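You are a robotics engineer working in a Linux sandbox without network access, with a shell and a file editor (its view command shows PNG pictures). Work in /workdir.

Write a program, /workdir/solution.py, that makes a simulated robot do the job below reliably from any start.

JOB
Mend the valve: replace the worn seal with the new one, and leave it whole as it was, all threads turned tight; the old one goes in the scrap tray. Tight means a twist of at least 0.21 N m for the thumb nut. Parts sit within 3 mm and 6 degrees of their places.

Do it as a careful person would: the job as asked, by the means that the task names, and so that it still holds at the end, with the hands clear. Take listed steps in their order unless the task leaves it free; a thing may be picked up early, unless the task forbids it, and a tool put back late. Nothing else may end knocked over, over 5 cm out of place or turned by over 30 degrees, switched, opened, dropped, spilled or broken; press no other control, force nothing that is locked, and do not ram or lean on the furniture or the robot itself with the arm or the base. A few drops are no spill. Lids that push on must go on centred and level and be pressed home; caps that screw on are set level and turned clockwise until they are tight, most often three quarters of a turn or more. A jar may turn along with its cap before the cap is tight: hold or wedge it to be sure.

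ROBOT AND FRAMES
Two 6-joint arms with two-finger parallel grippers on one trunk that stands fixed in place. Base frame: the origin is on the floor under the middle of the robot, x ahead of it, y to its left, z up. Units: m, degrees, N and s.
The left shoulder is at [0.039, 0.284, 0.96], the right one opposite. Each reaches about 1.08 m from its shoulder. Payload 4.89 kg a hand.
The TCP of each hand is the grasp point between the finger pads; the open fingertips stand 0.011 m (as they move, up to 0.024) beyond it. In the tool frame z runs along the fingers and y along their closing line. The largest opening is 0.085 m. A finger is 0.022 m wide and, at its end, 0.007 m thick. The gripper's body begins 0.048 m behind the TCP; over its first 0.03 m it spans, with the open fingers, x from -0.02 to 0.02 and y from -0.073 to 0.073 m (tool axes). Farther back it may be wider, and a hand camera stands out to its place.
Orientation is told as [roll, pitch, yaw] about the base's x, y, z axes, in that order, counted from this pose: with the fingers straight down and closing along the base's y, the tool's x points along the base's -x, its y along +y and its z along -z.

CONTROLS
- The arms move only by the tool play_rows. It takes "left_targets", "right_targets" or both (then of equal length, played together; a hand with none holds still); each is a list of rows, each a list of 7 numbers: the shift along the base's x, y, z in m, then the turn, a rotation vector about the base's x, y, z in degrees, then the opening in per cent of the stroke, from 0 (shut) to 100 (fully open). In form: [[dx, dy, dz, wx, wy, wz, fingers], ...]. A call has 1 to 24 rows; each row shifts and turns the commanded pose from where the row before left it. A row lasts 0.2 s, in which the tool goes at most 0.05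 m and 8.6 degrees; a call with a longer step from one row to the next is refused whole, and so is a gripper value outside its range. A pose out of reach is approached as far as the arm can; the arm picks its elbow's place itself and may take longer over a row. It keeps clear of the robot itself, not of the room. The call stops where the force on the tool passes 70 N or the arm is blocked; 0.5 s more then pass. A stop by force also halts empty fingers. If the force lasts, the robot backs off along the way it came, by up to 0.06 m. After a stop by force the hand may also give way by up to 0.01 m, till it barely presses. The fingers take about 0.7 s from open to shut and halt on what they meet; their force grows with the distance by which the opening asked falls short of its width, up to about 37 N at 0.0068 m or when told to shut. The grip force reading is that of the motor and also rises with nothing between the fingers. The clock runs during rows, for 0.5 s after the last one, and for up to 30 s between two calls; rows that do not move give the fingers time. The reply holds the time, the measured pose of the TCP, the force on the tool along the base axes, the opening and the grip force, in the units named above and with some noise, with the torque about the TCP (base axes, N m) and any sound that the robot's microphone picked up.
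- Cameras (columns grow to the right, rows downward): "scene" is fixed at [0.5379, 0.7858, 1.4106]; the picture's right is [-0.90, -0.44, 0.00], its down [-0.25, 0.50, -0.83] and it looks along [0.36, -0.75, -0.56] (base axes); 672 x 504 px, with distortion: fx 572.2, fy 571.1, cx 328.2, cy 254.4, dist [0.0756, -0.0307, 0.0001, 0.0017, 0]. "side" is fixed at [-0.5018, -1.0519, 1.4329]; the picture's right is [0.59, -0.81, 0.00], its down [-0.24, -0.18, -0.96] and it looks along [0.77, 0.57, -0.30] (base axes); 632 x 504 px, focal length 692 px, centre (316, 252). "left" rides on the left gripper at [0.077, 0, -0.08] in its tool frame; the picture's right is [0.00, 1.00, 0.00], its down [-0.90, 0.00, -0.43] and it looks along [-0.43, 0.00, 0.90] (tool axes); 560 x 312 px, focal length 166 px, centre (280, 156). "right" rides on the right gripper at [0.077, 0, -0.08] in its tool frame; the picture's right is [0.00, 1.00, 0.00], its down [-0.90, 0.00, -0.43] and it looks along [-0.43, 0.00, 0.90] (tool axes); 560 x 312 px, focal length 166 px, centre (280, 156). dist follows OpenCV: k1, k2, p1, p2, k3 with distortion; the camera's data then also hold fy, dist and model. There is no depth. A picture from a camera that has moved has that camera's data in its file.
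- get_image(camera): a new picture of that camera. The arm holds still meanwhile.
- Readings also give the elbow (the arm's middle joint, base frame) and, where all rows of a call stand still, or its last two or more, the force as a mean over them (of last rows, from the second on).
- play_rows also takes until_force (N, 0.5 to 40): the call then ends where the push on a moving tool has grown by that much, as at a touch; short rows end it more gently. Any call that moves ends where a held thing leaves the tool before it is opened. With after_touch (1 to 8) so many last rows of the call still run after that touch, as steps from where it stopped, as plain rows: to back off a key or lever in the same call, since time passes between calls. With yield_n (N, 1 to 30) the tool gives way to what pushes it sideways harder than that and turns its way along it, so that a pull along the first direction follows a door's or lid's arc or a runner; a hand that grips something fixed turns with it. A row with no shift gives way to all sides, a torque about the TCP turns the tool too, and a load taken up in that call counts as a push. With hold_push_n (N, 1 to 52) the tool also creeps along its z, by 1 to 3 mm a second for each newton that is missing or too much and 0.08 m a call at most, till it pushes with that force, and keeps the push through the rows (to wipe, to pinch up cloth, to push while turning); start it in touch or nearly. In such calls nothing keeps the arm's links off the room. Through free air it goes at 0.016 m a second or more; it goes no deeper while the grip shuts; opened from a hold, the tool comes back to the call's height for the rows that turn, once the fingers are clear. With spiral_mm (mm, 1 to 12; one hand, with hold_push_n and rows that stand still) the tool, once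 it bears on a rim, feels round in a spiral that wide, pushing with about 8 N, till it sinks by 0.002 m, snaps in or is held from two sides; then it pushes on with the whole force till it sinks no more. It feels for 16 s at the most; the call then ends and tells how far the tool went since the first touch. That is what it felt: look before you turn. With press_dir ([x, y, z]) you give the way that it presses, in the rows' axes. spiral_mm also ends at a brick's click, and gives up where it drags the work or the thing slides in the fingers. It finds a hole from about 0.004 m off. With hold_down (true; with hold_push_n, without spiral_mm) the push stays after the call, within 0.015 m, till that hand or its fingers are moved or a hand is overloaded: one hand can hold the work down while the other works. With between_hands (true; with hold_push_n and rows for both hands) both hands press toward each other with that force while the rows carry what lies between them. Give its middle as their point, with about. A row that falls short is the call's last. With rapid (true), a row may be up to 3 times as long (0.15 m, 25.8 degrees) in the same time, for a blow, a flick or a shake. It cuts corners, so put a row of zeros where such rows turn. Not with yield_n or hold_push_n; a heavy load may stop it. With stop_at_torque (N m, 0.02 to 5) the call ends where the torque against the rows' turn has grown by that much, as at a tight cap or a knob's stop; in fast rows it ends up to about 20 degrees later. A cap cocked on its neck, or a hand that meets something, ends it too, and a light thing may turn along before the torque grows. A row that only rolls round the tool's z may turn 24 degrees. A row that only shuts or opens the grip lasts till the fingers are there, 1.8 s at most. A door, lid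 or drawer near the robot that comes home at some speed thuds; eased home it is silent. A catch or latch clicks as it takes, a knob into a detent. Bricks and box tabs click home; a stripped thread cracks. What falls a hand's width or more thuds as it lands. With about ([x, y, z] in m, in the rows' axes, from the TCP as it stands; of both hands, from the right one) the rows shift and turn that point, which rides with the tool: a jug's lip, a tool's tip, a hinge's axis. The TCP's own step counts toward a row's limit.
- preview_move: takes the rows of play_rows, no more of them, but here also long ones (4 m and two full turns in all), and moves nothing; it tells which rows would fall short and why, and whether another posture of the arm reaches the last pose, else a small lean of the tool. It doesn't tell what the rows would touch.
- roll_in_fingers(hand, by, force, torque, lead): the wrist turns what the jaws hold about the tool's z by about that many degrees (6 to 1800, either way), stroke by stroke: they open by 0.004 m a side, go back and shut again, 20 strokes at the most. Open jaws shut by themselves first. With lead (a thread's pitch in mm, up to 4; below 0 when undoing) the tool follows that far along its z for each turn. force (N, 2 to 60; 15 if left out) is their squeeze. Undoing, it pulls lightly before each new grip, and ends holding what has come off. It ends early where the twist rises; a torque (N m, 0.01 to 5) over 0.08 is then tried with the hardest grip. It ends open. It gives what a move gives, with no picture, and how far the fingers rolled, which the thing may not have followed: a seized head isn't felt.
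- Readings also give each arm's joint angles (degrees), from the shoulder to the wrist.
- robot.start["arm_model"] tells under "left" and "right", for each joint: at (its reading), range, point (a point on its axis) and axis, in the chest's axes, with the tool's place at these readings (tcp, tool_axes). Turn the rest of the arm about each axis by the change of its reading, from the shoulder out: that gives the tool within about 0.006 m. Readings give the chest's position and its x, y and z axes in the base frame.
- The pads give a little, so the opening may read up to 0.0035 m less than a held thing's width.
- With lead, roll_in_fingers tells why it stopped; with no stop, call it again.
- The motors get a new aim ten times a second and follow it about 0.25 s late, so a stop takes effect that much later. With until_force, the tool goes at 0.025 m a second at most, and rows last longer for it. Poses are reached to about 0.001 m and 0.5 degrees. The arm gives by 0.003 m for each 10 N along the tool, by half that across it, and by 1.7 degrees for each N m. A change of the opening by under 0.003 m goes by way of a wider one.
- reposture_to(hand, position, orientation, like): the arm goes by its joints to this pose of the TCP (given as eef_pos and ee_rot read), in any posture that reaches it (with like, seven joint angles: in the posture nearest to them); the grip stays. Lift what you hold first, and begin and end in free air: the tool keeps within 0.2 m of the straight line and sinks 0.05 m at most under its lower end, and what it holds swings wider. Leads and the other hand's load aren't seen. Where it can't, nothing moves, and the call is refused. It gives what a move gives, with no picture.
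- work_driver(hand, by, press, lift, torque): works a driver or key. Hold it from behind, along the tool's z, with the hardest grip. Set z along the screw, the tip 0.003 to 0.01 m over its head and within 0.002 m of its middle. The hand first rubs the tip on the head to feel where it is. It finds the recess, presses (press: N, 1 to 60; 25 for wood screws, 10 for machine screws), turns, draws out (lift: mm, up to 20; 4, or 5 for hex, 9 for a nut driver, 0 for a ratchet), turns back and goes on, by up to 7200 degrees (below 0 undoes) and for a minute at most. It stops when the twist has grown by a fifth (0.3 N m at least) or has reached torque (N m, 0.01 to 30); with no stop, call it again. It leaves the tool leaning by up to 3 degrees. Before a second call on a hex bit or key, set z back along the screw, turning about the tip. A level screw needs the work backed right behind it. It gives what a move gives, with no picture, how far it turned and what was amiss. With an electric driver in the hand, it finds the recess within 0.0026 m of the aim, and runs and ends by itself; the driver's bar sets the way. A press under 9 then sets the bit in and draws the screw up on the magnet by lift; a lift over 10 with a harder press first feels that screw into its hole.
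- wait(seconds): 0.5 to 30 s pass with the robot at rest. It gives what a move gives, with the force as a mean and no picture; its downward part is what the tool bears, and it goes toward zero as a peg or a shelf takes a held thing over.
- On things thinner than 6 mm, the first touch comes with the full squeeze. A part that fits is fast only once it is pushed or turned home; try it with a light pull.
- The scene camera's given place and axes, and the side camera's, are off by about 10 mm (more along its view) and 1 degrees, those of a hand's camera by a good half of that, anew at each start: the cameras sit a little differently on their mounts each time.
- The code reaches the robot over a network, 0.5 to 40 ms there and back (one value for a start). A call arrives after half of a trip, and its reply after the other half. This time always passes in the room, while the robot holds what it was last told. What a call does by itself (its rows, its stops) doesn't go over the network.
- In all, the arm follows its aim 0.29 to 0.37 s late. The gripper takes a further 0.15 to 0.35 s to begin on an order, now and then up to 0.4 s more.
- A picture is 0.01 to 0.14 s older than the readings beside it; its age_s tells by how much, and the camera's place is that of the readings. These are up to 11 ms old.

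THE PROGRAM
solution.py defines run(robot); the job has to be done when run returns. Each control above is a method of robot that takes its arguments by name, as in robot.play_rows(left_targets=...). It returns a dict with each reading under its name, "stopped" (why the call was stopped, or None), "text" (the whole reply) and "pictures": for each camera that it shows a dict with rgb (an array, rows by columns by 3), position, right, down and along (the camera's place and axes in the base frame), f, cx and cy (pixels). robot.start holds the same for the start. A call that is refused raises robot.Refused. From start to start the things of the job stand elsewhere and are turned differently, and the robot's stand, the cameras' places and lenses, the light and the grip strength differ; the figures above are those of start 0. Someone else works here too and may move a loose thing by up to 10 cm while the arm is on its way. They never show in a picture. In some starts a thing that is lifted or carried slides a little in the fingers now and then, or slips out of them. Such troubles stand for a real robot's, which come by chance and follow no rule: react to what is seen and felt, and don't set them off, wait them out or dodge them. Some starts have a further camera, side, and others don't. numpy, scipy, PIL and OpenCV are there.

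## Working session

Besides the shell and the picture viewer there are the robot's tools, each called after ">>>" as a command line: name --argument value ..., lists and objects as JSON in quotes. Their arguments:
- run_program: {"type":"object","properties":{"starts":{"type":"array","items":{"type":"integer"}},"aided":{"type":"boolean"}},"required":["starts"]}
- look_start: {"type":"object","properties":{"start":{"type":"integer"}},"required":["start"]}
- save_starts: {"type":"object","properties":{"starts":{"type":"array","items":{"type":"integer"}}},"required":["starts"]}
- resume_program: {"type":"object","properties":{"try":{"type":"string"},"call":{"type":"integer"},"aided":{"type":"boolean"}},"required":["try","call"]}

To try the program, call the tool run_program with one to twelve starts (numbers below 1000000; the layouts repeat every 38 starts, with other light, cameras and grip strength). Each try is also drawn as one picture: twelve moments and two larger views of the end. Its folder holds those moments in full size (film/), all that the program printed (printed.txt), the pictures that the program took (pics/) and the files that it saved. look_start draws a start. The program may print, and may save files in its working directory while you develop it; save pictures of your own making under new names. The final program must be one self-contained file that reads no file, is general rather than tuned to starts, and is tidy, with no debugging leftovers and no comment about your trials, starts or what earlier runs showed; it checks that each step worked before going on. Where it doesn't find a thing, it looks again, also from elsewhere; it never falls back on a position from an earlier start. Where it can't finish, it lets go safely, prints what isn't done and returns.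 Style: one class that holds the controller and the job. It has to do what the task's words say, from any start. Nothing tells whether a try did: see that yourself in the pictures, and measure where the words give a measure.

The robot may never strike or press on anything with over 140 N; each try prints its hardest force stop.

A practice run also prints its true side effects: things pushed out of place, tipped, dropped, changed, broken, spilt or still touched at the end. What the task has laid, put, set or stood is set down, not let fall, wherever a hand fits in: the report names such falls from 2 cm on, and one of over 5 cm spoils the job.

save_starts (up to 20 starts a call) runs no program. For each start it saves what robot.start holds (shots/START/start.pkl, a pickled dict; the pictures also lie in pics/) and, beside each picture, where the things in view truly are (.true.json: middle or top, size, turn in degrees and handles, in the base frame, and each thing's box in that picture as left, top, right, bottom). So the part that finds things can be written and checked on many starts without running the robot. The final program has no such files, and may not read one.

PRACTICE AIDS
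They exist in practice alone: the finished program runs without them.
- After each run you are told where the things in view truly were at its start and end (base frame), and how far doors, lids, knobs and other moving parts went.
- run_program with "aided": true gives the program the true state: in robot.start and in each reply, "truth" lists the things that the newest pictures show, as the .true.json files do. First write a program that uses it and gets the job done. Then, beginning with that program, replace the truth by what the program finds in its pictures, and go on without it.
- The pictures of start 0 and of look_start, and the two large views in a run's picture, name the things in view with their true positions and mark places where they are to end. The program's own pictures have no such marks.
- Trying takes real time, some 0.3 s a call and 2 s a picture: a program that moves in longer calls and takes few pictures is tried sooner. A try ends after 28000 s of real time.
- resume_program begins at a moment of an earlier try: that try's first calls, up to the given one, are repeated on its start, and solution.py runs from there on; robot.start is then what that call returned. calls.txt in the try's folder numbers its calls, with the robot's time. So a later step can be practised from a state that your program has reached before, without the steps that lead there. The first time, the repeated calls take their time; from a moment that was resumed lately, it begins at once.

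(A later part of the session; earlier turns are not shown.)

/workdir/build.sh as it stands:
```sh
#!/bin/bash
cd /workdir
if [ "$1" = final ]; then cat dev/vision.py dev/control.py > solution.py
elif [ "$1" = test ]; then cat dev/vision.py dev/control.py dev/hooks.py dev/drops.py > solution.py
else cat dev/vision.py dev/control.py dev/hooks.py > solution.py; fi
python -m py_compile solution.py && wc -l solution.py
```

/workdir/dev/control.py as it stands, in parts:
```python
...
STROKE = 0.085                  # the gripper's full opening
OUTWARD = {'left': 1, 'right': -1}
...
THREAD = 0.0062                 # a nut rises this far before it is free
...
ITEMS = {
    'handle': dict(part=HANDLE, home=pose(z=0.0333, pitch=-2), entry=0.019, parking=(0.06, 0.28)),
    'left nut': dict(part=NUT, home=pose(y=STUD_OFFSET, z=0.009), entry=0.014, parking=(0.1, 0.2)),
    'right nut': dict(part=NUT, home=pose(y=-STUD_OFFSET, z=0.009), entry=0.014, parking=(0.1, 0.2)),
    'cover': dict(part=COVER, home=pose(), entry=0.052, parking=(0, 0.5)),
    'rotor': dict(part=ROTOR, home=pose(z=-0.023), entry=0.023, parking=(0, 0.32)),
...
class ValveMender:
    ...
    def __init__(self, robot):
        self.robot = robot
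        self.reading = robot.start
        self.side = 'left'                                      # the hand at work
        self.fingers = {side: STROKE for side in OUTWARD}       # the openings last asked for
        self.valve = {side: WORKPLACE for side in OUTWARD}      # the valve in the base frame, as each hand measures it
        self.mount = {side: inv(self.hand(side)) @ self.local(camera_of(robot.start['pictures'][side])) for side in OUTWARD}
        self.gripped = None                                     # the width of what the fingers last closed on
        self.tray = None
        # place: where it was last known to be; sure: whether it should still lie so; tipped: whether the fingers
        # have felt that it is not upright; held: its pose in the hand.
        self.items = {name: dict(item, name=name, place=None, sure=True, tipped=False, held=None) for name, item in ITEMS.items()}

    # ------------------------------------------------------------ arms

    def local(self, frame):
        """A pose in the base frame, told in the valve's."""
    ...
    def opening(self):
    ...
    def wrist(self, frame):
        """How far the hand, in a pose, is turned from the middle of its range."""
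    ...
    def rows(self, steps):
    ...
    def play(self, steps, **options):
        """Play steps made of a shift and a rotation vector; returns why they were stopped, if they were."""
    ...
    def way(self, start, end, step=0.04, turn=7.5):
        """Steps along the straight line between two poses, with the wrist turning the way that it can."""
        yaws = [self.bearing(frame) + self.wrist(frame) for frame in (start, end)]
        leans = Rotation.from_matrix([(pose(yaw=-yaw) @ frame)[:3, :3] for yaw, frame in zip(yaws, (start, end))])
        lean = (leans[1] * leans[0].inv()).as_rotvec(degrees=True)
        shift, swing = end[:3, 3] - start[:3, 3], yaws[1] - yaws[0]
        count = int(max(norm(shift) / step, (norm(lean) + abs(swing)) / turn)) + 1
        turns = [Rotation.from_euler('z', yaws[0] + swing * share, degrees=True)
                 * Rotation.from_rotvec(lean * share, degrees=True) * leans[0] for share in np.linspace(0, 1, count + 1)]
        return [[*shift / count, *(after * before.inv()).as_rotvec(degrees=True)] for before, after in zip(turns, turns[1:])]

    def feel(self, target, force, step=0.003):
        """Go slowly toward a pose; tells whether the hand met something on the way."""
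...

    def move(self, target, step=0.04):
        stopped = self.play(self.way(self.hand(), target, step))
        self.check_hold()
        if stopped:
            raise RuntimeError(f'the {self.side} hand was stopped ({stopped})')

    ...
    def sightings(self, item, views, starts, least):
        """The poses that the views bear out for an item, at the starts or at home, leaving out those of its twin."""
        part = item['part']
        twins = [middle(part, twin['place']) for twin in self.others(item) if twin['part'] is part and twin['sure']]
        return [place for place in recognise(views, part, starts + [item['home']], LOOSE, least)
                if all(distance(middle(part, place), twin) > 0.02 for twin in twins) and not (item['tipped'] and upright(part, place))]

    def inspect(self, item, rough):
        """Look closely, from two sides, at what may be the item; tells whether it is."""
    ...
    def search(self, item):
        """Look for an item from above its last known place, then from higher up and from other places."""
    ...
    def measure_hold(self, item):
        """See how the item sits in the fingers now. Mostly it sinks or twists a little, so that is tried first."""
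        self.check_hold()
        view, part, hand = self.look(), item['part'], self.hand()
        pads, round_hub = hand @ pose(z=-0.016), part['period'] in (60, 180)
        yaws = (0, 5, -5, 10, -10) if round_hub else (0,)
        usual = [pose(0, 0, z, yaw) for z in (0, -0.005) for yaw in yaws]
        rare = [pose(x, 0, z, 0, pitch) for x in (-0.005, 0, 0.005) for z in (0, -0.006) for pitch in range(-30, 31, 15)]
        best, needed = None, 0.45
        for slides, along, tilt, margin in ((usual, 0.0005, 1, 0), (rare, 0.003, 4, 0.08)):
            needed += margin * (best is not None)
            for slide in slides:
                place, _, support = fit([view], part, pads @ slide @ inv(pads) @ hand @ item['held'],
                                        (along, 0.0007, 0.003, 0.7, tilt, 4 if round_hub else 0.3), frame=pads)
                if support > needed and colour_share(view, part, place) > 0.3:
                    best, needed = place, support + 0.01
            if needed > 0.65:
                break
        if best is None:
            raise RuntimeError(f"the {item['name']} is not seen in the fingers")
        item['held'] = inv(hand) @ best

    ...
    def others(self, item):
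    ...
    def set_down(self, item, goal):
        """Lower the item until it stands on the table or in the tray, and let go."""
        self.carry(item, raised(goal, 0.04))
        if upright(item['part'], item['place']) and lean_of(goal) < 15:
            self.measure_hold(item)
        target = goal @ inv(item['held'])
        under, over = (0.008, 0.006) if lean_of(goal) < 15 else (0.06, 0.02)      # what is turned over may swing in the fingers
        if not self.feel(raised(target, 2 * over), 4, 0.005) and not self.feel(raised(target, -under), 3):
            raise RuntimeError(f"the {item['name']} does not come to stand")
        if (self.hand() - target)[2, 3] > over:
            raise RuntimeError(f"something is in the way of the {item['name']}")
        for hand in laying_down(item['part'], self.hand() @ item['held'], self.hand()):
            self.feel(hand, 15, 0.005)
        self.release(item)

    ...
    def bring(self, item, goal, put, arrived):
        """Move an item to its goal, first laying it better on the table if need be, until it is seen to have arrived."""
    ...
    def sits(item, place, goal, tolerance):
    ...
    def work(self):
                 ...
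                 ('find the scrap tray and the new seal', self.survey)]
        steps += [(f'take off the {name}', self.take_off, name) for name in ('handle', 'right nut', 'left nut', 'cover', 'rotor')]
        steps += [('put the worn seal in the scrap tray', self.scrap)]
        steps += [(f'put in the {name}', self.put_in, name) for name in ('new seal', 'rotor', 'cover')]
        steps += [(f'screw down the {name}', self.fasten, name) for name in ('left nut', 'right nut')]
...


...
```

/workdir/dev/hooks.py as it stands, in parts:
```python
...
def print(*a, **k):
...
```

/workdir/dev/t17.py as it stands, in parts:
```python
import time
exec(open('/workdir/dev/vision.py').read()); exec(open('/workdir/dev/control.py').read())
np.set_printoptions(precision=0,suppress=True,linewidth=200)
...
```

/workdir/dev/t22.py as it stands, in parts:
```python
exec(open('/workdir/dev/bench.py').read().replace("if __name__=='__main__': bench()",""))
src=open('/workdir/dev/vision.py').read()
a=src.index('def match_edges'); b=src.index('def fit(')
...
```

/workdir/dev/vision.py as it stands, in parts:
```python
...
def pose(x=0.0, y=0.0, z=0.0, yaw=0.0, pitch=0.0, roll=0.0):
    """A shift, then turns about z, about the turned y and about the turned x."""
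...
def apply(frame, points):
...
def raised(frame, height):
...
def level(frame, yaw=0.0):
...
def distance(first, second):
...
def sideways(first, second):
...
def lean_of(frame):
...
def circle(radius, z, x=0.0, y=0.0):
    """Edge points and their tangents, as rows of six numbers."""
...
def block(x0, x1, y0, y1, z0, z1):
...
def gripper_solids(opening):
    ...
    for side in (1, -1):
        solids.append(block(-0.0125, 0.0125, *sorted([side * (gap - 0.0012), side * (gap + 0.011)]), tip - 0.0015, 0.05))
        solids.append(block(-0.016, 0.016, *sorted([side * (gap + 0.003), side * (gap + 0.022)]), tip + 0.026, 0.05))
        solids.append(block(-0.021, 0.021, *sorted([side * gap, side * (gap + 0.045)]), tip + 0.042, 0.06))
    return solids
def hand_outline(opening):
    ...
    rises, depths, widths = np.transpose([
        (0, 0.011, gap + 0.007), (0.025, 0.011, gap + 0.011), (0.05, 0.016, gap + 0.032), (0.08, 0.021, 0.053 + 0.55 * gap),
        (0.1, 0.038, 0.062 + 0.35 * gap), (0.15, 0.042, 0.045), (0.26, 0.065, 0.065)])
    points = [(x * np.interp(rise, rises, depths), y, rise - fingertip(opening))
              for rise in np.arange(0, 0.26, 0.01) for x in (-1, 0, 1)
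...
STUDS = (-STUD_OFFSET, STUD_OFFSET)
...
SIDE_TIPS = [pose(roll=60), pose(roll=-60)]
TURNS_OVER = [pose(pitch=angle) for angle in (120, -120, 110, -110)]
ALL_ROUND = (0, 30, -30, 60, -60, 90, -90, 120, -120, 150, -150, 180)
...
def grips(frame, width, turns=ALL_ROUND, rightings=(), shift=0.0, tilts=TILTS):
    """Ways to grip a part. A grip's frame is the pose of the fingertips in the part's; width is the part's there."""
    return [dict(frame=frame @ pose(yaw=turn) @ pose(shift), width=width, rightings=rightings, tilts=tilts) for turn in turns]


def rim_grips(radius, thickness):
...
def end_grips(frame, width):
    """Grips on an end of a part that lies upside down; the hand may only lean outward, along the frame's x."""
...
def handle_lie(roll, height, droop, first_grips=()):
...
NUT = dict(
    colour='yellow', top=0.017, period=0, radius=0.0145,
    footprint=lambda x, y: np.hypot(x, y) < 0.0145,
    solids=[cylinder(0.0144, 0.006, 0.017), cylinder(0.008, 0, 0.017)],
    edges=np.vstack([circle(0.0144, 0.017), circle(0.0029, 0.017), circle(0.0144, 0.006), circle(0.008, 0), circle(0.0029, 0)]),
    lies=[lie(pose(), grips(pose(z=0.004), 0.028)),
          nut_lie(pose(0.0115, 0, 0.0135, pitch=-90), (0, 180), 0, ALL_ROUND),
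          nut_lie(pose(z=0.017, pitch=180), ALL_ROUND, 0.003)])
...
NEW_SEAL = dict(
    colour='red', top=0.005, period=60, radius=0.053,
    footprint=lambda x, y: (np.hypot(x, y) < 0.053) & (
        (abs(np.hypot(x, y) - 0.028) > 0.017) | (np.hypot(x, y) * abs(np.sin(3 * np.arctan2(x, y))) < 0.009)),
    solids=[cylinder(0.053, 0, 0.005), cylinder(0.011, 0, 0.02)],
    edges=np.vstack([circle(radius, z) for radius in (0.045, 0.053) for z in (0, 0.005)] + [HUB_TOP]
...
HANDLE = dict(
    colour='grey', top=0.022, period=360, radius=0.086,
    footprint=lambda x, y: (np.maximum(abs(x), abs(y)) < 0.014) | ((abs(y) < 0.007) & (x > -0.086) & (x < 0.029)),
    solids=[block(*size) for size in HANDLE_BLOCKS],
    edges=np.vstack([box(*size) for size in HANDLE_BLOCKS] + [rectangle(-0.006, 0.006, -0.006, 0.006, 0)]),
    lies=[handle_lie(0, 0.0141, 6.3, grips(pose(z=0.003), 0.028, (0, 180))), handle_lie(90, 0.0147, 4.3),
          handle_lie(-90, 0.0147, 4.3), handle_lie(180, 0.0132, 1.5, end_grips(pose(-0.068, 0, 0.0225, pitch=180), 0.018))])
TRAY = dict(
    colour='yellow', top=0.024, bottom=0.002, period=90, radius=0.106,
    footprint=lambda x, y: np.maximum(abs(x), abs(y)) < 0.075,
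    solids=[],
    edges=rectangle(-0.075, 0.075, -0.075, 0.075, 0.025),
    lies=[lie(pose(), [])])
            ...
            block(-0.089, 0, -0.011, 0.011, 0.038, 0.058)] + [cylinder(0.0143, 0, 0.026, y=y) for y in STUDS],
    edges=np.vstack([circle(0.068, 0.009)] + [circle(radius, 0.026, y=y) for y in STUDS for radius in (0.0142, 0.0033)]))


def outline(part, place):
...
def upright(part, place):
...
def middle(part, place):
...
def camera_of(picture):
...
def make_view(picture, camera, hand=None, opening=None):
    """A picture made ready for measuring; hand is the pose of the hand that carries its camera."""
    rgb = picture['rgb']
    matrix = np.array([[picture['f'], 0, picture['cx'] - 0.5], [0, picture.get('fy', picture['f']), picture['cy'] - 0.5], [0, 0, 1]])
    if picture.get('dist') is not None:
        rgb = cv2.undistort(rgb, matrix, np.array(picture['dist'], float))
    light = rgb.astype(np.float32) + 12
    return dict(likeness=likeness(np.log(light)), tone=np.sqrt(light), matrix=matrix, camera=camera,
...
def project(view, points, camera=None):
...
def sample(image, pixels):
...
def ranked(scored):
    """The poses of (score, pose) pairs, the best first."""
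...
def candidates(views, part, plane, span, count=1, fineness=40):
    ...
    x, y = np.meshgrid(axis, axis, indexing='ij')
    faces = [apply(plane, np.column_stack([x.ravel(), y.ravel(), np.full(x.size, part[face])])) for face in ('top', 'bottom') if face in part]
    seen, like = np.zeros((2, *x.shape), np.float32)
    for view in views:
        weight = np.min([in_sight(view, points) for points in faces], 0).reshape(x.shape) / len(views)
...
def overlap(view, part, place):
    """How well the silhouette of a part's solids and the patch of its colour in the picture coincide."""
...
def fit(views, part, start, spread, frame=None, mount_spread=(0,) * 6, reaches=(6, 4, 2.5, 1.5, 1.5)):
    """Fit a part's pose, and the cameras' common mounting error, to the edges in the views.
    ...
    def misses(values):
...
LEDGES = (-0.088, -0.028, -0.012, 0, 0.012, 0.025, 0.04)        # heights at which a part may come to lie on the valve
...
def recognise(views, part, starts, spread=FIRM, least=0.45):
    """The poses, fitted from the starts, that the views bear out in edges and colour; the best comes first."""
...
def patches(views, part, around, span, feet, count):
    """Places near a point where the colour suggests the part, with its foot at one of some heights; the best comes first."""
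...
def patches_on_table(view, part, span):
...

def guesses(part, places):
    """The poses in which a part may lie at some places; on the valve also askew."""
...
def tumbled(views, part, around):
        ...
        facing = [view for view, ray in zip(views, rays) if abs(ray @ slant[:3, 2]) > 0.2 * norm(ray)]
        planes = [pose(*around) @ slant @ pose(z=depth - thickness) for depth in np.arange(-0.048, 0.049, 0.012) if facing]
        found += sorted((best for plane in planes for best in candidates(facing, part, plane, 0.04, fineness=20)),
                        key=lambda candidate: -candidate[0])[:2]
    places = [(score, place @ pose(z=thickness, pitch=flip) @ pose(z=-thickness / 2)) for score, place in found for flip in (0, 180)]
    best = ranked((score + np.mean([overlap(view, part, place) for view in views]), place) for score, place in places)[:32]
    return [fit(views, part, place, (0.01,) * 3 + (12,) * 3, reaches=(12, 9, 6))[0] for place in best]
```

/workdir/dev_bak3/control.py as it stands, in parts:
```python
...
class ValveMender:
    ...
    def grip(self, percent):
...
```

```bash
cd /workdir && cat > /tmp/tidy.py <<'EOF'
def patch(path, R):
    L=open(path).read().split('\n')
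    for n,t in R.items(): L[n-1]=t.strip('\n')
    open(path,'w').write('\n'.join(L))
patch('dev/vision.py',{
141:'''
        solids.append(block(-0.0125, 0.0125, *sorted([side * (gap - 0.0012), side * (gap + 0.011)]),
                            tip - 0.0015, 0.05))''',
151:'''
        (0, 0.011, gap + 0.007), (0.025, 0.011, gap + 0.011), (0.05, 0.016, gap + 0.032),
        (0.08, 0.021, 0.053 + 0.55 * gap), (0.1, 0.038, 0.062 + 0.35 * gap),''',
152:'''
        (0.15, 0.042, 0.045), (0.26, 0.065, 0.065)])''',
186:'''
    return [dict(frame=frame @ pose(yaw=turn) @ pose(shift), width=width, rightings=rightings, tilts=tilts)
            for turn in turns]''',
191:'''
    frames = [pose(yaw=yaw) @ pose(radius - 0.016, 0, thickness / 2, pitch=90) for yaw in ALL_ROUND]''',
192:'''
    return [grip for frame in frames for grip in grips(frame, thickness, (90, -90), SIDE_TIPS, tilts=(0, 15, -20))]''',
197:'''
    return (grips(frame, width, [0], TURNS_OVER, tilts=(0, -20, -55))
            + grips(frame, width, [180], TURNS_OVER, tilts=(0, 25, 45)))''',
201:'''
    """A way in which a part can lie: its pose on a level support, its grips and the turns to try in a search."""''',
210:'''
    lever = pose(-0.035, 0, 0.0167, roll=-roll) @ pose(z=-0.002)
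    lever_grips = grips(lever, 0.018, (0, 180), SIDE_TIPS if abs(roll) == 90 else ())''',
226:'''
    edges=np.vstack([circle(0.0144, 0.017), circle(0.0029, 0.017), circle(0.0144, 0.006),
                     circle(0.008, 0), circle(0.0029, 0)]),''',
234:'''
    edges=np.vstack([circle(0.068, 0), circle(0.068, 0.009), circle(0.02, 0.029)]
                    + [circle(0.0097, 0), circle(0.0097, 0.029)]''',
263:'''
    lies=[handle_lie(0, 0.0141, 6.3, grips(pose(z=0.003), 0.028, (0, 180))),
          handle_lie(90, 0.0147, 4.3), handle_lie(-90, 0.0147, 4.3),''',
264:'''
          handle_lie(180, 0.0132, 1.5, end_grips(pose(-0.068, 0, 0.0225, pitch=180), 0.018))])''',
276:'''
    edges=np.vstack([circle(0.068, 0.009)]
                    + [circle(radius, 0.026, y=y) for y in STUDS for radius in (0.0142, 0.0033)]))''',
306:'''
    """The pose of a part that is turned like attitude and stands over a spot, with its lowest point at its height."""''',
339:'''
    """How much each pixel has each colour, from 0 to 1. Grey is cooler than the wooden table, white also lighter."""''',
352:'''
    axes = np.column_stack([picture['right'], picture['down'], picture['along']])
    camera[:3, :3] = Rotation.from_matrix(axes).as_matrix()''',
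359:'''
    matrix = np.array([[picture['f'], 0, picture['cx'] - 0.5],
                       [0, picture.get('fy', picture['f']), picture['cy'] - 0.5],
                       [0, 0, 1]])''',
407:'''
    faces = [apply(plane, np.column_stack([x.ravel(), y.ravel(), np.full(x.size, part[face])]))
             for face in ('top', 'bottom') if face in part]''',
462:'''
    points = apply(face, np.vstack([np.zeros(3), circle(0.0105, 0)[:, :3]]))
    tones = sample(view['tone'], project(view, points)[None])[0].mean(1)''',
545:'''
    borne_out = np.minimum(4 * trust, 1) * np.exp(-(misses(values) / 0.8) ** 2)
    support = borne_out.sum() / max(len(trust), 0.3 * len(part['edges']))''',
571:'''
    """Places near a point where the colour suggests the part, with its foot at one of some heights; the best first."""''',
598:'''
        planes = [pose(*around) @ slant @ pose(z=depth - thickness)
                  for depth in np.arange(-0.048, 0.049, 0.012) if facing]''',
601:'''
    places = [(score, place @ pose(z=thickness, pitch=flip) @ pose(z=-thickness / 2))
              for score, place in found for flip in (0, 180)]''',
602:'''
    best = ranked((score + np.mean([overlap(view, part, place) for view in views]), place) for score, place in places)''',
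603:'''
    return [fit(views, part, place, (0.01,) * 3 + (12,) * 3, reaches=(12, 9, 6))[0] for place in best[:32]]''',
})
patch('dev/control.py',{
21:'''
# Small shifts and turns that are tried one after the other where a part catches.
NUDGES = [pose()] + [pose(size * x, size * y, 0, size * yaw) for size in (1, -1, 2, -2)''',
22:'''
                     for x, y, yaw in np.diag([0.0012, 0.0012, 1.2])]''',
51:'''
        self.mount = {side: inv(self.hand(side)) @ self.local(camera_of(robot.start['pictures'][side]))
                      for side in OUTWARD}                      # each hand's camera in the hand's frame''',
56:'''
        self.items = {name: dict(item, name=name, place=None, sure=True, tipped=False, held=None)
                      for name, item in ITEMS.items()}''',
92:'''
            targets = {self.side + '_targets': self.rows(steps[first:first + 24])}
            self.reading = self.robot.play_rows(**targets, **options)''',
105:'''
                 * Rotation.from_rotvec(lean * share, degrees=True) * leans[0]
                 for share in np.linspace(0, 1, count + 1)]''',
106:'''
        return [[*shift / count, *(after * before.inv()).as_rotvec(degrees=True)]
                for before, after in zip(turns, turns[1:])]''',
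204:'''
                hand = camera @ inv(self.mount[name]) if name in OUTWARD else None
                views.append(make_view(picture, camera, hand, STROKE))''',
250:'''
        """Look over the table for the scrap tray and the new seal, and share the parts out between the hands."""''',
258:'''
                        self.tray = best_on_table(view, TRAY, 0.35)''',
260:'''
                        seal['place'] = best_on_table(view, NEW_SEAL, 0.3)''',
266:'''
            beside = seal['place'] if item['name'] in ('new seal', 'handle') else self.tray
            beside = item['home'] if item['part'] is NUT else beside''',
288:'''
                place = fit(views, part, standing, (0.002, 0.002, 0, 0, 0, 2), level(standing), reaches=(3, 2, 1.5))[0]''',
297:'''
                if all(distance(middle(part, place), twin) > 0.02 for twin in twins)
                and not (item['tipped'] and upright(part, place))]''',
329:'''
            on_table = patches_on_table(view, part, 0.25)
            on_valve = patches([view], part, (0, 0), 0.13, LEDGES, 12 if part is NUT else 5)''',
364:'''
        rare = [pose(x, 0, z, 0, pitch)
                for x in (-0.005, 0, 0.005) for z in (0, -0.006) for pitch in range(-30, 31, 15)]''',
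387:'''
        outlines = [outline(TRAY, self.tray)] + [outline(thing['part'], thing['place']) for thing in self.others(item)]
        taken = cKDTree(np.vstack(outlines)[:, :2])''',
392:'''
        gaps = [taken.query(outline(part, spot)[:, :2])[0].min() for spot in spots]
        return spots[np.argmin([distance(spot, wish) + 20 * max(0, 0.033 - gap) for spot, gap in zip(spots, gaps)])]''',
421:'''
                        strain = sum(0.04 * lean_of(hand) ** 2 + 0.3 * abs(self.wrist(hand)) for hand in hands)''',
422:'''
                        options.append((cost + abs(tilt - 5) + strain, held, grip['width'], end, hands))''',
459:'''
        if (self.feel(grasp @ pose(z=0.028), 8, 0.005)
                or self.feel(grasp, 6, 0.005) and distance(self.hand(), grasp) > 0.003):''',
470:'''
        """Close on the rotor's square end, turning the hand until the flats lie on the pads; returns its pose."""''',
484:'''
        grasp = place @ inv(held)
        at_home = sideways(place, item['home']) < 0.008 and distance(place, item['home']) < 0.03''',
494:'''
        item['tipped'] = part is HANDLE and not at_home and 0.023 < self.opening() < 0.0268     # the hub's height''',
541:'''
        under, over = (0.008, 0.006) if lean_of(goal) < 15 else (0.06, 0.02)    # what is turned over may swing''',
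551:'''
        """Feel down toward a pose, giving way sideways, until the item bears on something; returns the height left."""''',
562:'''
        """Lower an item, feeling for the way in where it catches; tells whether it is in deep enough to be guided."""''',
564:'''
        if short > guided and (item['part'] is NUT or item['part'] is HANDLE):      # with others it twists the seal''',
605:'''
        """Move an item to its goal, first laying it better on the table if need be, until it is seen to be there."""''',
756:'''
        self.bring(item, raised(home, THREAD), self.insert, lambda place: (''',
757:'''
            sideways(place, home) < 0.003 and self.sits(item, place, raised(home, THREAD / 2), 0.007)))''',
781:'''
        steps += [(f'take off the {name}', self.take_off, name)
                  for name in ('handle', 'right nut', 'left nut', 'cover', 'rotor')]''',
})
EOF
sed -n '152p;191p;263p;603p' dev/vision.py; sed -n '22p;422p;756p' dev/control.py; python /tmp/tidy.py && python - <<'EOF'
p='/workdir/dev/vision.py'; s=open(p).read()
s=s.replace('''def guesses(part, places):''','''def best_on_table(view, part, span):
    """The pose of a part that stands upright on the table, or None."""
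    return next(iter(recognise([view], part, patches_on_table(view, part, span), least=0.55)), None)


def guesses(part, places):''')
open(p,'w').write(s)
p='/workdir/dev/control.py'; s=open(p).read()
s=s.replace("def move(self, target, step=0.04):\n        stopped = self.play(self.way(self.hand(), target, step))","def move(self, target):\n        stopped = self.play(self.way(self.hand(), target))")
open(p,'w').write(s)
EOF
./build.sh final; awk 'length>120 {print FNR": "$0}' solution.py; diff dev_bak9/control.py dev/control.py | grep -c '^[<>]'; grep -n "self.move(" dev/control.py | cut -c1-130
```

```text
        (0.1, 0.038, 0.062 + 0.35 * gap), (0.15, 0.042, 0.045), (0.26, 0.065, 0.065)])
    return [grip for yaw in ALL_ROUND for grip in grips(
    lies=[handle_lie(0, 0.0141, 6.3, grips(pose(z=0.003), 0.028, (0, 180))), handle_lie(90, 0.0147, 4.3),
    return [fit(views, part, place, (0.01,) * 3 + (12,) * 3, reaches=(12, 9, 6))[0] for place in best]
                     for x, y, yaw in np.vstack([np.diag([0.0012, 0.0012, 1.2]), -np.diag([0.0012, 0.0012, 1.2])])]
                        options.append((cost, held, grip['width'], end, hands))
        self.bring(item, raised(home, THREAD), self.insert,
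1434 solution.py
84
131:            self.move(target)
144:                    self.move(corner)
146:            self.move(target)
220:                self.move(raised(rough, 0.24))
585:            self.move(raised(aim, short + 0.002))
675:                    self.move(self.over_nut(item, THREAD + 0.004, 0))
679:                self.move(before)
```

```bash
cd /workdir && python - <<'EOF'
import numpy as np
def load(d):
    ns={}; exec(open(d+'/vision.py').read()+open(d+'/control.py').read(),ns); return ns
A,B=load('dev_bak9'),load('dev')
def same(a,b):
    if callable(a): return True
    if isinstance(a,dict): return a.keys()==b.keys() and all(same(a[k],b[k]) for k in a)
    if isinstance(a,(list,tuple,range)): return len(a)==len(b) and all(same(x,y) for x,y in zip(a,b))
    if isinstance(a,np.ndarray): return a.shape==b.shape and np.allclose(a,b)
    return a==b
print([k for k in A if k.isupper() and not same(A[k],B[k])], set(B)-set(A), set(A)-set(B))
print(same(A['hand_outline'](.03),B['hand_outline'](.03)), same(A['gripper_solids'](.03),B['gripper_solids'](.03)))
EOF
diff dev_bak9/control.py dev/control.py | grep '^>' | cut -c1-125 | head -70
```

```text
[] {'best_on_table'} set()
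True True
> # Small shifts and turns that are tried one after the other where a part catches.
> NUDGES = [pose()] + [pose(size * x, size * y, 0, size * yaw) for size in (1, -1, 2, -2)
>                      for x, y, yaw in np.diag([0.0012, 0.0012, 1.2])]
>         self.mount = {side: inv(self.hand(side)) @ self.local(camera_of(robot.start['pictures'][side]))
>                       for side in OUTWARD}                      # each hand's camera in the hand's frame
>         self.items = {name: dict(item, name=name, place=None, sure=True, tipped=False, held=None)
>                       for name, item in ITEMS.items()}
>             targets = {self.side + '_targets': self.rows(steps[first:first + 24])}
>             self.reading = self.robot.play_rows(**targets, **options)
>                  * Rotation.from_rotvec(lean * share, degrees=True) * leans[0]
>                  for share in np.linspace(0, 1, count + 1)]
>         return [[*shift / count, *(after * before.inv()).as_rotvec(degrees=True)]
>                 for before, after in zip(turns, turns[1:])]
>     def move(self, target):
>         stopped = self.play(self.way(self.hand(), target))
>                 hand = camera @ inv(self.mount[name]) if name in OUTWARD else None
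>                 views.append(make_view(picture, camera, hand, STROKE))
>         """Look over the table for the scrap tray and the new seal, and share the parts out between the hands."""
>                         self.tray = best_on_table(view, TRAY, 0.35)
>                         seal['place'] = best_on_table(view, NEW_SEAL, 0.3)
>             beside = seal['place'] if item['name'] in ('new seal', 'handle') else self.tray
>             beside = item['home'] if item['part'] is NUT else beside
>                 place = fit(views, part, standing, (0.002, 0.002, 0, 0, 0, 2), level(standing), reaches=(3, 2, 1.5))[0]
>                 if all(distance(middle(part, place), twin) > 0.02 for twin in twins)
>                 and not (item['tipped'] and upright(part, place))]
>             on_table = patches_on_table(view, part, 0.25)
>             on_valve = patches([view], part, (0, 0), 0.13, LEDGES, 12 if part is NUT else 5)
>         rare = [pose(x, 0, z, 0, pitch)
>                 for x in (-0.005, 0, 0.005) for z in (0, -0.006) for pitch in range(-30, 31, 15)]
>         outlines = [outline(TRAY, self.tray)] + [outline(thing['part'], thing['place']) for thing in self.others(item)]
>         taken = cKDTree(np.vstack(outlines)[:, :2])
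>         gaps = [taken.query(outline(part, spot)[:, :2])[0].min() for spot in spots]
>         return spots[np.argmin([distance(spot, wish) + 20 * max(0, 0.033 - gap) for spot, gap in zip(spots, gaps)])]
>                         strain = sum(0.04 * lean_of(hand) ** 2 + 0.3 * abs(self.wrist(hand)) for hand in hands)
>                         options.append((cost + abs(tilt - 5) + strain, held, grip['width'], end, hands))
>         if (self.feel(grasp @ pose(z=0.028), 8, 0.005)
>                 or self.feel(grasp, 6, 0.005) and distance(self.hand(), grasp) > 0.003):
>         """Close on the rotor's square end, turning the hand until the flats lie on the pads; returns its pose."""
>         grasp = place @ inv(held)
>         at_home = sideways(place, item['home']) < 0.008 and distance(place, item['home']) < 0.03
>         item['tipped'] = part is HANDLE and not at_home and 0.023 < self.opening() < 0.0268     # the hub's height
>         under, over = (0.008, 0.006) if lean_of(goal) < 15 else (0.06, 0.02)    # what is turned over may swing
>         """Feel down toward a pose, giving way sideways, until the item bears on something; returns the height left."""
>         """Lower an item, feeling for the way in where it catches; tells whether it is in deep enough to be guided."""
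>         if short > guided and (item['part'] is NUT or item['part'] is HANDLE):      # with others it twists the seal
>         """Move an item to its goal, first laying it better on the table if need be, until it is seen to be there."""
>         self.bring(item, raised(home, THREAD), self.insert, lambda place: (
>             sideways(place, home) < 0.003 and self.sits(item, place, raised(home, THREAD / 2), 0.007)))
>         steps += [(f'take off the {name}', self.take_off, name)
>                   for name in ('handle', 'right nut', 'left nut', 'cover', 'rotor')]
```

```bash
cd /workdir && ./build.sh final && grep -nE "open\(|pickle|truth|import " solution.py; md5sum solution.py; cp solution.py final_v1.py; rm -rf dev_bak10; cp -r dev dev_bak10
```

```text
1434 solution.py
7:import cv2
8:import numpy as np
9:from numpy.linalg import inv, norm
10:from scipy.spatial import cKDTree
11:from scipy.spatial.transform import Rotation
031ce7e5b965cfe3c4d269fd4b233f02  solution.py
```

>>> run_program --starts '[140,141,142,143,144,145,146,147,148,149,150,151]'

```text
start 140: the program ran to its end; ended at 934 s after 589 calls; force stops 0; side effects: none; picture: runs/028_start140/film.png
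truly, at the start (base frame, m): new seal middle [0.875, 0.375, 0.75], turned 44.0 degrees; valve cover middle [0.8, 0.0, 0.854], turned -90.0 degrees; valve handle middle [0.772, 0.0, 0.886], turned -90.0 degrees; thumb nut middle [0.8, 0.08, 0.857], turned -90.0 degrees; thumb nut middle [0.8, -0.08, 0.857], turned -90.0 degrees; scrap tray top [1.09, -0.33, 0.744], turned -90.0 degrees
truly, at the end (base frame, m): new seal middle [0.801, 0.0, 0.822], turned 30.0 degrees; valve cover middle [0.8, -0.001, 0.854], turned -90.0 degrees; valve handle middle [0.772, 0.0, 0.886], turned -90.0 degrees; thumb nut middle [0.8, 0.08, 0.857], turned 149.0 degrees; thumb nut middle [0.8, -0.08, 0.857], turned -164.0 degrees; worn seal middle [1.075, -0.33, 0.754], turned -86.0 degrees; scrap tray top [1.09, -0.33, 0.744], turned -90.0 degrees
Trouble: the handle has slipped out of the fingers.
The valve is mended.

start 141: the program ran to its end; ended at 1032 s after 667 calls; force stops 0; side effects: none; picture: runs/028_start141/film.png
truly, at the start (base frame, m): new seal middle [0.807, 0.2, 0.75], turned -29.0 degrees; valve cover middle [0.75, -0.1, 0.854], turned -90.0 degrees; valve handle middle [0.722, -0.1, 0.886], turned -90.0 degrees; thumb nut middle [0.75, -0.02, 0.857], turned -90.0 degrees; thumb nut middle [0.75, -0.18, 0.857], turned -90.0 degrees; scrap tray top [1.04, -0.43, 0.744], turned -90.0 degrees
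truly, at the end (base frame, m): new seal middle [0.75, -0.101, 0.822], turned -30.0 degrees; valve cover middle [0.749, -0.1, 0.854], turned -90.0 degrees; valve handle middle [0.722, -0.1, 0.886], turned -90.0 degrees; thumb nut middle [0.75, -0.02, 0.857], turned -180.0 degrees; thumb nut middle [0.75, -0.18, 0.857], turned 180.0 degrees; worn seal middle [1.034, -0.431, 0.754], turned -90.0 degrees; scrap tray top [1.04, -0.43, 0.744], turned -90.0 degrees
Trouble: the fingers did not close on the cover.
The valve is mended.

start 142: the program ran to its end; ended at 939 s after 616 calls; force stops 0; side effects: none; picture: runs/028_start142/film.png
truly, at the start (base frame, m): new seal middle [0.899, 0.28, 0.75], turned -159.0 degrees; valve cover middle [0.75, 0.1, 0.854], turned -90.0 degrees; valve handle middle [0.722, 0.1, 0.886], turned -90.0 degrees; thumb nut middle [0.75, 0.18, 0.857], turned -90.0 degrees; thumb nut middle [0.75, 0.02, 0.857], turned -90.0 degrees; scrap tray top [1.04, -0.23, 0.744], turned -90.0 degrees
truly, at the end (base frame, m): new seal middle [0.75, 0.1, 0.822], turned -149.0 degrees; valve cover middle [0.749, 0.099, 0.854], turned -90.0 degrees; valve handle middle [0.722, 0.1, 0.886], turned -90.0 degrees; thumb nut middle [0.75, 0.18, 0.857], turned 106.0 degrees; thumb nut middle [0.75, 0.02, 0.857], turned 102.0 degrees; worn seal middle [1.029, -0.231, 0.754], turned -90.0 degrees; scrap tray top [1.04, -0.23, 0.744], turned -90.0 degrees
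The valve is mended.

start 143: the program ran to its end; ended at 923 s after 571 calls; force stops 0; side effects: none; picture: runs/028_start143/film.png
truly, at the start (base frame, m): new seal middle [0.849, 0.194, 0.75], turned 10.0 degrees; valve cover middle [0.8, -0.05, 0.854], turned -90.0 degrees; valve handle middle [0.772, -0.05, 0.886], turned -90.0 degrees; thumb nut middle [0.8, 0.03, 0.857], turned -90.0 degrees; thumb nut middle [0.8, -0.13, 0.857], turned -90.0 degrees; scrap tray top [1.09, -0.38, 0.744], turned -90.0 degrees
truly, at the end (base frame, m): new seal middle [0.8, -0.05, 0.822], turned 30.0 degrees; valve cover middle [0.8, -0.05, 0.854], turned -90.0 degrees; valve handle middle [0.772, -0.051, 0.886], turned -90.0 degrees; thumb nut middle [0.8, 0.03, 0.857], turned 169.0 degrees; thumb nut middle [0.8, -0.13, 0.857], turned -166.0 degrees; worn seal middle [1.082, -0.379, 0.754], turned -90.0 degrees; scrap tray top [1.09, -0.381, 0.744], turned -90.0 degrees
The valve is mended.

start 144: the program ran to its end; ended at 1022 s after 637 calls; force stops 0; side effects: none; picture: runs/028_start144/film.png
truly, at the start (base frame, m): new seal middle [0.712, 0.18, 0.75], turned -46.0 degrees; valve cover middle [0.75, -0.1, 0.854], turned -90.0 degrees; valve handle middle [0.722, -0.1, 0.886], turned -90.0 degrees; thumb nut middle [0.75, -0.02, 0.857], turned -90.0 degrees; thumb nut middle [0.75, -0.18, 0.857], turned -90.0 degrees; scrap tray top [1.04, -0.43, 0.744], turned -90.0 degrees
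truly, at the end (base frame, m): new seal middle [0.75, -0.1, 0.822], turned -30.0 degrees; valve cover middle [0.751, -0.1, 0.854], turned -90.0 degrees; valve handle middle [0.722, -0.1, 0.886], turned -90.0 degrees; thumb nut middle [0.75, -0.02, 0.857], turned 149.0 degrees; thumb nut middle [0.75, -0.18, 0.857], turned 150.0 degrees; worn seal middle [1.031, -0.43, 0.754], turned -90.0 degrees; scrap tray top [1.04, -0.43, 0.744], turned -90.0 degrees
Trouble: the fingers did not close on the rotor.
Trouble: the handle is not where it should be.
The valve is mended.

start 145: the program ran to its end; ended at 940 s after 597 calls; force stops 0; side effects: none; picture: runs/028_start145/film.png
truly, at the start (base frame, m): new seal middle [0.828, 0.275, 0.75], turned 171.0 degrees; valve rotor middle [0.75, 0.0, 0.855], turned -90.0 degrees; valve cover middle [0.75, 0.0, 0.854], turned -90.0 degrees; valve handle middle [0.722, 0.0, 0.886], turned -90.0 degrees; thumb nut middle [0.75, 0.08, 0.857], turned -90.0 degrees; thumb nut middle [0.75, -0.08, 0.857], turned -90.0 degrees; scrap tray top [1.04, -0.33, 0.744], turned -90.0 degrees
truly, at the end (base frame, m): new seal middle [0.75, 0.0, 0.822], turned 150.0 degrees; valve rotor middle [0.75, 0.0, 0.855], turned -90.0 degrees; valve cover middle [0.751, 0.0, 0.854], turned -90.0 degrees; valve handle middle [0.722, 0.0, 0.886], turned -90.0 degrees; thumb nut middle [0.75, 0.08, 0.857], turned 102.0 degrees; thumb nut middle [0.75, -0.08, 0.857], turned 18.0 degrees; worn seal middle [1.035, -0.331, 0.754], turned -90.0 degrees; scrap tray top [1.04, -0.33, 0.744], turned -90.0 degrees
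The valve is mended.

start 146: the program ran to its end; ended at 1021 s after 671 calls; force stops 0; side effects: none; picture: runs/028_start146/film.png
truly, at the start (base frame, m): new seal middle [0.768, 0.132, 0.75], turned -129.0 degrees; valve cover middle [0.8, -0.1, 0.854], turned -90.0 degrees; valve handle middle [0.772, -0.1, 0.886], turned -90.0 degrees; thumb nut middle [0.8, -0.02, 0.857], turned -90.0 degrees; thumb nut middle [0.8, -0.18, 0.857], turned -90.0 degrees; scrap tray top [1.09, -0.43, 0.744], turned -90.0 degrees
truly, at the end (base frame, m): new seal middle [0.8, -0.1, 0.822], turned -150.0 degrees; valve cover middle [0.799, -0.099, 0.854], turned -90.0 degrees; valve handle middle [0.772, -0.1, 0.886], turned -90.0 degrees; thumb nut middle [0.8, -0.02, 0.857], turned 125.0 degrees; thumb nut middle [0.8, -0.18, 0.857], turned -165.0 degrees; worn seal middle [1.082, -0.43, 0.754], turned -90.0 degrees; scrap tray top [1.09, -0.429, 0.744], turned -90.0 degrees
Trouble: the fingers did not close on the cover.
The valve is mended.

start 147: the program ran to its end; ended at 1123 s after 707 calls; force stops 0; side effects: none; picture: runs/028_start147/film.png
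truly, at the start (base frame, m): new seal middle [0.798, 0.285, 0.75], turned 32.0 degrees; valve rotor middle [0.75, 0.0, 0.855], turned -90.0 degrees; valve cover middle [0.75, 0.0, 0.854], turned -90.0 degrees; valve handle middle [0.722, 0.0, 0.886], turned -90.0 degrees; thumb nut middle [0.75, 0.08, 0.857], turned -90.0 degrees; thumb nut middle [0.75, -0.08, 0.857], turned -90.0 degrees; scrap tray top [1.04, -0.33, 0.744], turned -90.0 degrees
truly, at the end (base frame, m): new seal middle [0.75, 0.0, 0.822], turned 30.0 degrees; valve rotor middle [0.751, 0.001, 0.855], turned -90.0 degrees; valve cover middle [0.751, 0.001, 0.854], turned -90.0 degrees; valve handle middle [0.823, 0.379, 0.751], turned -90.0 degrees; thumb nut middle [0.849, 0.199, 0.748], turned 67.0 degrees; thumb nut middle [0.85, -0.199, 0.748], turned -68.0 degrees; worn seal middle [1.035, -0.33, 0.754], turned -90.0 degrees; scrap tray top [1.04, -0.33, 0.744], turned -90.0 degrees
Trouble: the right nut has slipped out of the fingers.
Trouble: the left nut has slipped out of the fingers.
Trouble: the left nut has slipped out of the fingers.
Trouble: the left hand does not get at the left nut.
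Trouble: something is in the way of the left nut.
Trouble: something is in the way of the left nut.
Trouble: something is in the way of the left nut.
Not done: screw down the left nut; screw down the right nut; put on the handle.

start 148: the program ran to its end; ended at 968 s after 618 calls; force stops 0; side effects: none; picture: runs/028_start148/film.png
truly, at the start (base frame, m): new seal middle [0.804, 0.157, 0.75], turned 167.0 degrees; valve cover middle [0.75, -0.1, 0.854], turned -90.0 degrees; valve handle middle [0.722, -0.1, 0.886], turned -90.0 degrees; thumb nut middle [0.75, -0.02, 0.857], turned -90.0 degrees; thumb nut middle [0.75, -0.18, 0.857], turned -90.0 degrees; scrap tray top [1.04, -0.43, 0.744], turned -90.0 degrees
truly, at the end (base frame, m): new seal middle [0.75, -0.1, 0.822], turned 150.0 degrees; valve cover middle [0.75, -0.1, 0.854], turned -90.0 degrees; valve handle middle [0.722, -0.1, 0.887], turned -90.0 degrees; thumb nut middle [0.75, -0.02, 0.857], turned 180.0 degrees; thumb nut middle [0.75, -0.18, 0.857], turned -162.0 degrees; worn seal middle [1.035, -0.432, 0.754], turned -90.0 degrees; scrap tray top [1.04, -0.43, 0.744], turned -90.0 degrees
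Trouble: the handle has slipped out of the fingers.
The valve is mended.

start 149: the program ran to its end; ended at 957 s after 608 calls; force stops 0; side effects: none; picture: runs/028_start149/film.png
truly, at the start (base frame, m): new seal middle [0.805, 0.246, 0.75], turned -179.0 degrees; valve cover middle [0.75, 0.0, 0.854], turned -90.0 degrees; valve handle middle [0.722, 0.0, 0.886], turned -90.0 degrees; thumb nut middle [0.75, 0.08, 0.857], turned -90.0 degrees; thumb nut middle [0.75, -0.08, 0.857], turned -90.0 degrees; scrap tray top [1.04, -0.33, 0.744], turned -90.0 degrees
truly, at the end (base frame, m): new seal middle [0.75, 0.0, 0.822], turned -150.0 degrees; valve cover middle [0.75, 0.0, 0.854], turned -90.0 degrees; valve handle middle [0.722, 0.0, 0.886], turned -90.0 degrees; thumb nut middle [0.75, 0.08, 0.857], turned 143.0 degrees; thumb nut middle [0.75, -0.08, 0.857], turned 152.0 degrees; worn seal middle [1.03, -0.33, 0.754], turned -90.0 degrees; scrap tray top [1.04, -0.33, 0.744], turned -90.0 degrees
Trouble: the fingers did not close on the new seal.
The valve is mended.

start 150: the program ran to its end; ended at 1032 s after 662 calls; force stops 0; side effects: none; picture: runs/028_start150/film.png
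truly, at the start (base frame, m): new seal middle [0.897, 0.074, 0.75], turned -19.0 degrees; valve cover middle [0.8, -0.1, 0.854], turned -90.0 degrees; valve handle middle [0.772, -0.1, 0.886], turned -90.0 degrees; thumb nut middle [0.8, -0.02, 0.857], turned -90.0 degrees; thumb nut middle [0.8, -0.18, 0.857], turned -90.0 degrees; scrap tray top [1.09, -0.43, 0.744], turned -90.0 degrees
truly, at the end (base frame, m): new seal middle [0.8, -0.1, 0.822], turned -30.0 degrees; valve cover middle [0.8, -0.1, 0.854], turned -90.0 degrees; valve handle middle [0.772, -0.101, 0.886], turned -90.0 degrees; thumb nut middle [0.8, -0.02, 0.857], turned 85.0 degrees; thumb nut middle [0.8, -0.18, 0.857], turned 155.0 degrees; worn seal middle [1.077, -0.43, 0.754], turned -89.0 degrees; scrap tray top [1.09, -0.431, 0.744], turned -90.0 degrees
Trouble: the rotor has slipped out of the fingers.
Trouble: the fingers did not close on the cover.
The valve is mended.

start 151: the program ran to its end; ended at 1139 s after 717 calls; force stops 0; side effects: none; picture: runs/028_start151/film.png
truly, at the start (base frame, m): new seal middle [0.696, 0.225, 0.75], turned 143.0 degrees; valve cover middle [0.75, 0.0, 0.854], turned -90.0 degrees; valve handle middle [0.722, 0.0, 0.886], turned -90.0 degrees; thumb nut middle [0.75, 0.08, 0.857], turned -90.0 degrees; thumb nut middle [0.75, -0.08, 0.857], turned -90.0 degrees; scrap tray top [1.04, -0.33, 0.744], turned -90.0 degrees
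truly, at the end (base frame, m): new seal middle [0.75, 0.0, 0.822], turned 149.0 degrees; valve cover middle [0.75, 0.0, 0.854], turned -90.0 degrees; valve handle middle [0.722, -0.001, 0.886], turned -90.0 degrees; thumb nut middle [0.75, 0.08, 0.857], turned 101.0 degrees; thumb nut middle [0.75, -0.08, 0.857], turned 19.0 degrees; worn seal middle [1.034, -0.33, 0.754], turned -90.0 degrees; scrap tray top [1.04, -0.33, 0.744], turned -90.0 degrees
Trouble: the cover has slipped out of the fingers.
Trouble: the fingers did not close on the left nut.
Trouble: something is in the way of the left nut.
Trouble: something is in the way of the left nut.
Trouble: something is in the way of the left nut.
The valve is mended.
```

View /workdir/runs/028_start147/film.png

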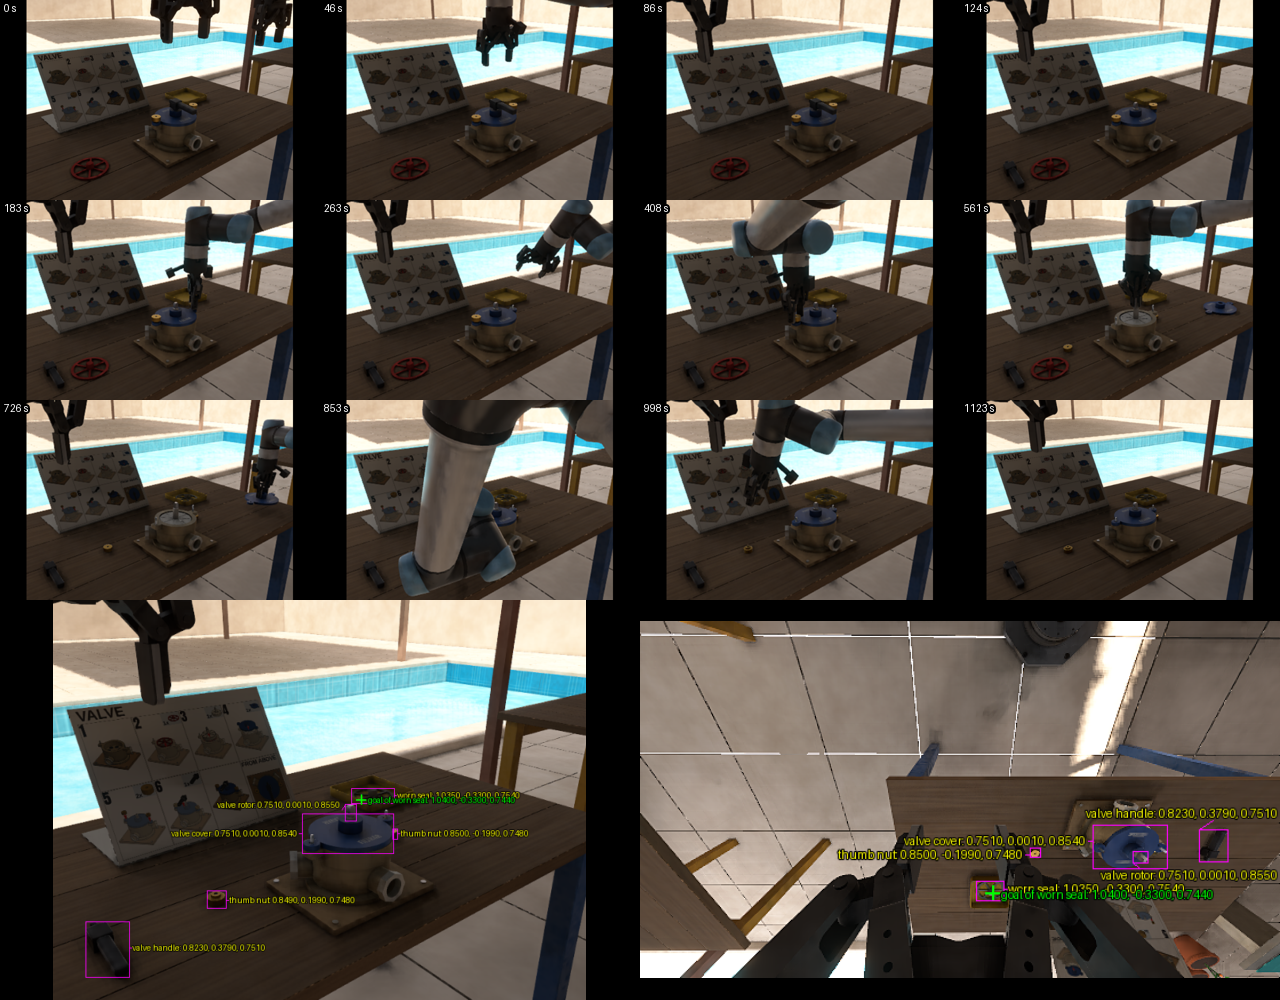

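```bash
cd /workdir; ls runs/028_start147 runs/028_start147/pics | head -20; wc -l runs/028_start147/calls.txt; tail -150 runs/028_start147/calls.txt | cut -c1-140 | awk 'NR%1==0' | head -150
```

```text
runs/028_start147:
calls.txt
film
film.png
pics
printed.txt
solution.py

runs/028_start147/pics:
000_left.json
000_left.png
000_right.json
000_right.png
000_scene.json
000_scene.png
000_side.json
000_side.png
005_right.json
005_right.png
007_right.json
707 runs/028_start147/calls.txt
558 879.6 s play_rows
559 880.5 s play_rows
560 882.0 s play_rows
561 882.0 s get_image
562 888.2 s play_rows
563 889.5 s play_rows
564 889.5 s get_image
565 890.8 s play_rows
566 894.3 s play_rows
567 895.7 s play_rows
568 895.7 s get_image
569 898.2 s play_rows
570 900.5 s play_rows
571 901.4 s play_rows
572 901.4 s get_image
573 907.4 s play_rows
574 908.7 s play_rows
575 908.7 s get_image
576 910.0 s play_rows
577 913.3 s play_rows
578 914.6 s play_rows
579 914.6 s get_image
580 916.0 s preview_move
581 916.1 s preview_move
582 917.7 s play_rows
583 919.0 s play_rows
584 921.9 s play_rows
585 923.2 s play_rows
586 923.2 s get_image
587 926.0 s play_rows
588 927.8 s play_rows
589 928.7 s play_rows
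590 929.6 s play_rows
591 931.7 s play_rows
592 933.0 s play_rows
593 934.5 s play_rows
594 940.0 s play_rows
595 943.0 s play_rows
596 944.3 s play_rows
597 946.0 s play_rows
598 948.1 s play_rows
599 949.6 s play_rows
600 951.5 s play_rows
601 952.9 s play_rows
602 957.6 s play_rows
603 958.5 s play_rows
604 959.8 s play_rows
605 959.8 s get_image
606 966.5 s play_rows
607 967.8 s play_rows
608 967.8 s get_image
609 969.1 s play_rows
610 972.4 s play_rows
611 973.7 s play_rows
612 973.7 s get_image
613 980.9 s play_rows
614 983.8 s play_rows
615 984.6 s play_rows
616 988.8 s play_rows
617 989.7 s play_rows
618 990.5 s play_rows
619 991.8 s play_rows
620 991.9 s get_image
621 997.9 s play_rows
622 999.1 s play_rows
623 999.2 s get_image
624 1000.5 s play_rows
625 1003.9 s play_rows
626 1005.2 s play_rows
627 1005.2 s get_image
628 1007.2 s preview_move
629 1007.2 s preview_move
630 1008.7 s play_rows
631 1010.0 s play_rows
632 1011.0 s play_rows
633 1014.1 s play_rows
634 1015.7 s play_rows
635 1015.8 s get_image
636 1016.7 s play_rows
637 1019.4 s play_rows
638 1021.4 s play_rows
639 1022.8 s play_rows
640 1024.7 s play_rows
641 1025.9 s play_rows
642 1026.8 s play_rows
643 1028.3 s play_rows
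644 1028.3 s get_image
645 1031.9 s play_rows
646 1033.2 s play_rows
647 1033.2 s get_image
648 1034.5 s play_rows
649 1037.9 s play_rows
650 1038.8 s play_rows
651 1040.1 s play_rows
652 1040.1 s get_image
653 1042.1 s preview_move
654 1042.1 s preview_move
655 1043.6 s play_rows
656 1045.0 s play_rows
657 1048.1 s play_rows
658 1049.6 s play_rows
659 1049.6 s get_image
660 1050.5 s play_rows
661 1053.2 s play_rows
662 1055.2 s play_rows
663 1056.6 s play_rows
664 1058.5 s play_rows
665 1059.4 s play_rows
666 1060.3 s play_rows
667 1061.8 s play_rows
668 1061.8 s get_image
669 1064.7 s play_rows
670 1066.0 s play_rows
671 1066.0 s get_image
672 1067.3 s play_rows
673 1069.6 s play_rows
674 1071.7 s play_rows
675 1073.0 s play_rows
676 1073.0 s get_image
677 1074.9 s preview_move
678 1074.9 s preview_move
679 1076.4 s play_rows
680 1077.8 s play_rows
681 1080.9 s play_rows
682 1082.4 s play_rows
683 1082.4 s get_image
684 1083.9 s play_rows
685 1084.8 s play_rows
686 1086.7 s play_rows
687 1087.5 s play_rows
688 1088.4 s play_rows
689 1089.9 s play_rows
690 1089.9 s get_image
691 1094.2 s play_rows
692 1095.5 s play_rows
693 1095.6 s get_image
694 1096.8 s play_rows
695 1100.3 s play_rows
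696 1101.7 s play_rows
697 1101.7 s get_image
698 1104.8 s play_rows
699 1106.0 s play_rows
700 1106.9 s play_rows
701 1110.0 s play_rows
702 1111.5 s play_rows
703 1114.2 s play_rows
704 1115.9 s play_rows
705 1117.4 s play_rows
706 1118.3 s play_rows
707 1122.8 s play_rows
```

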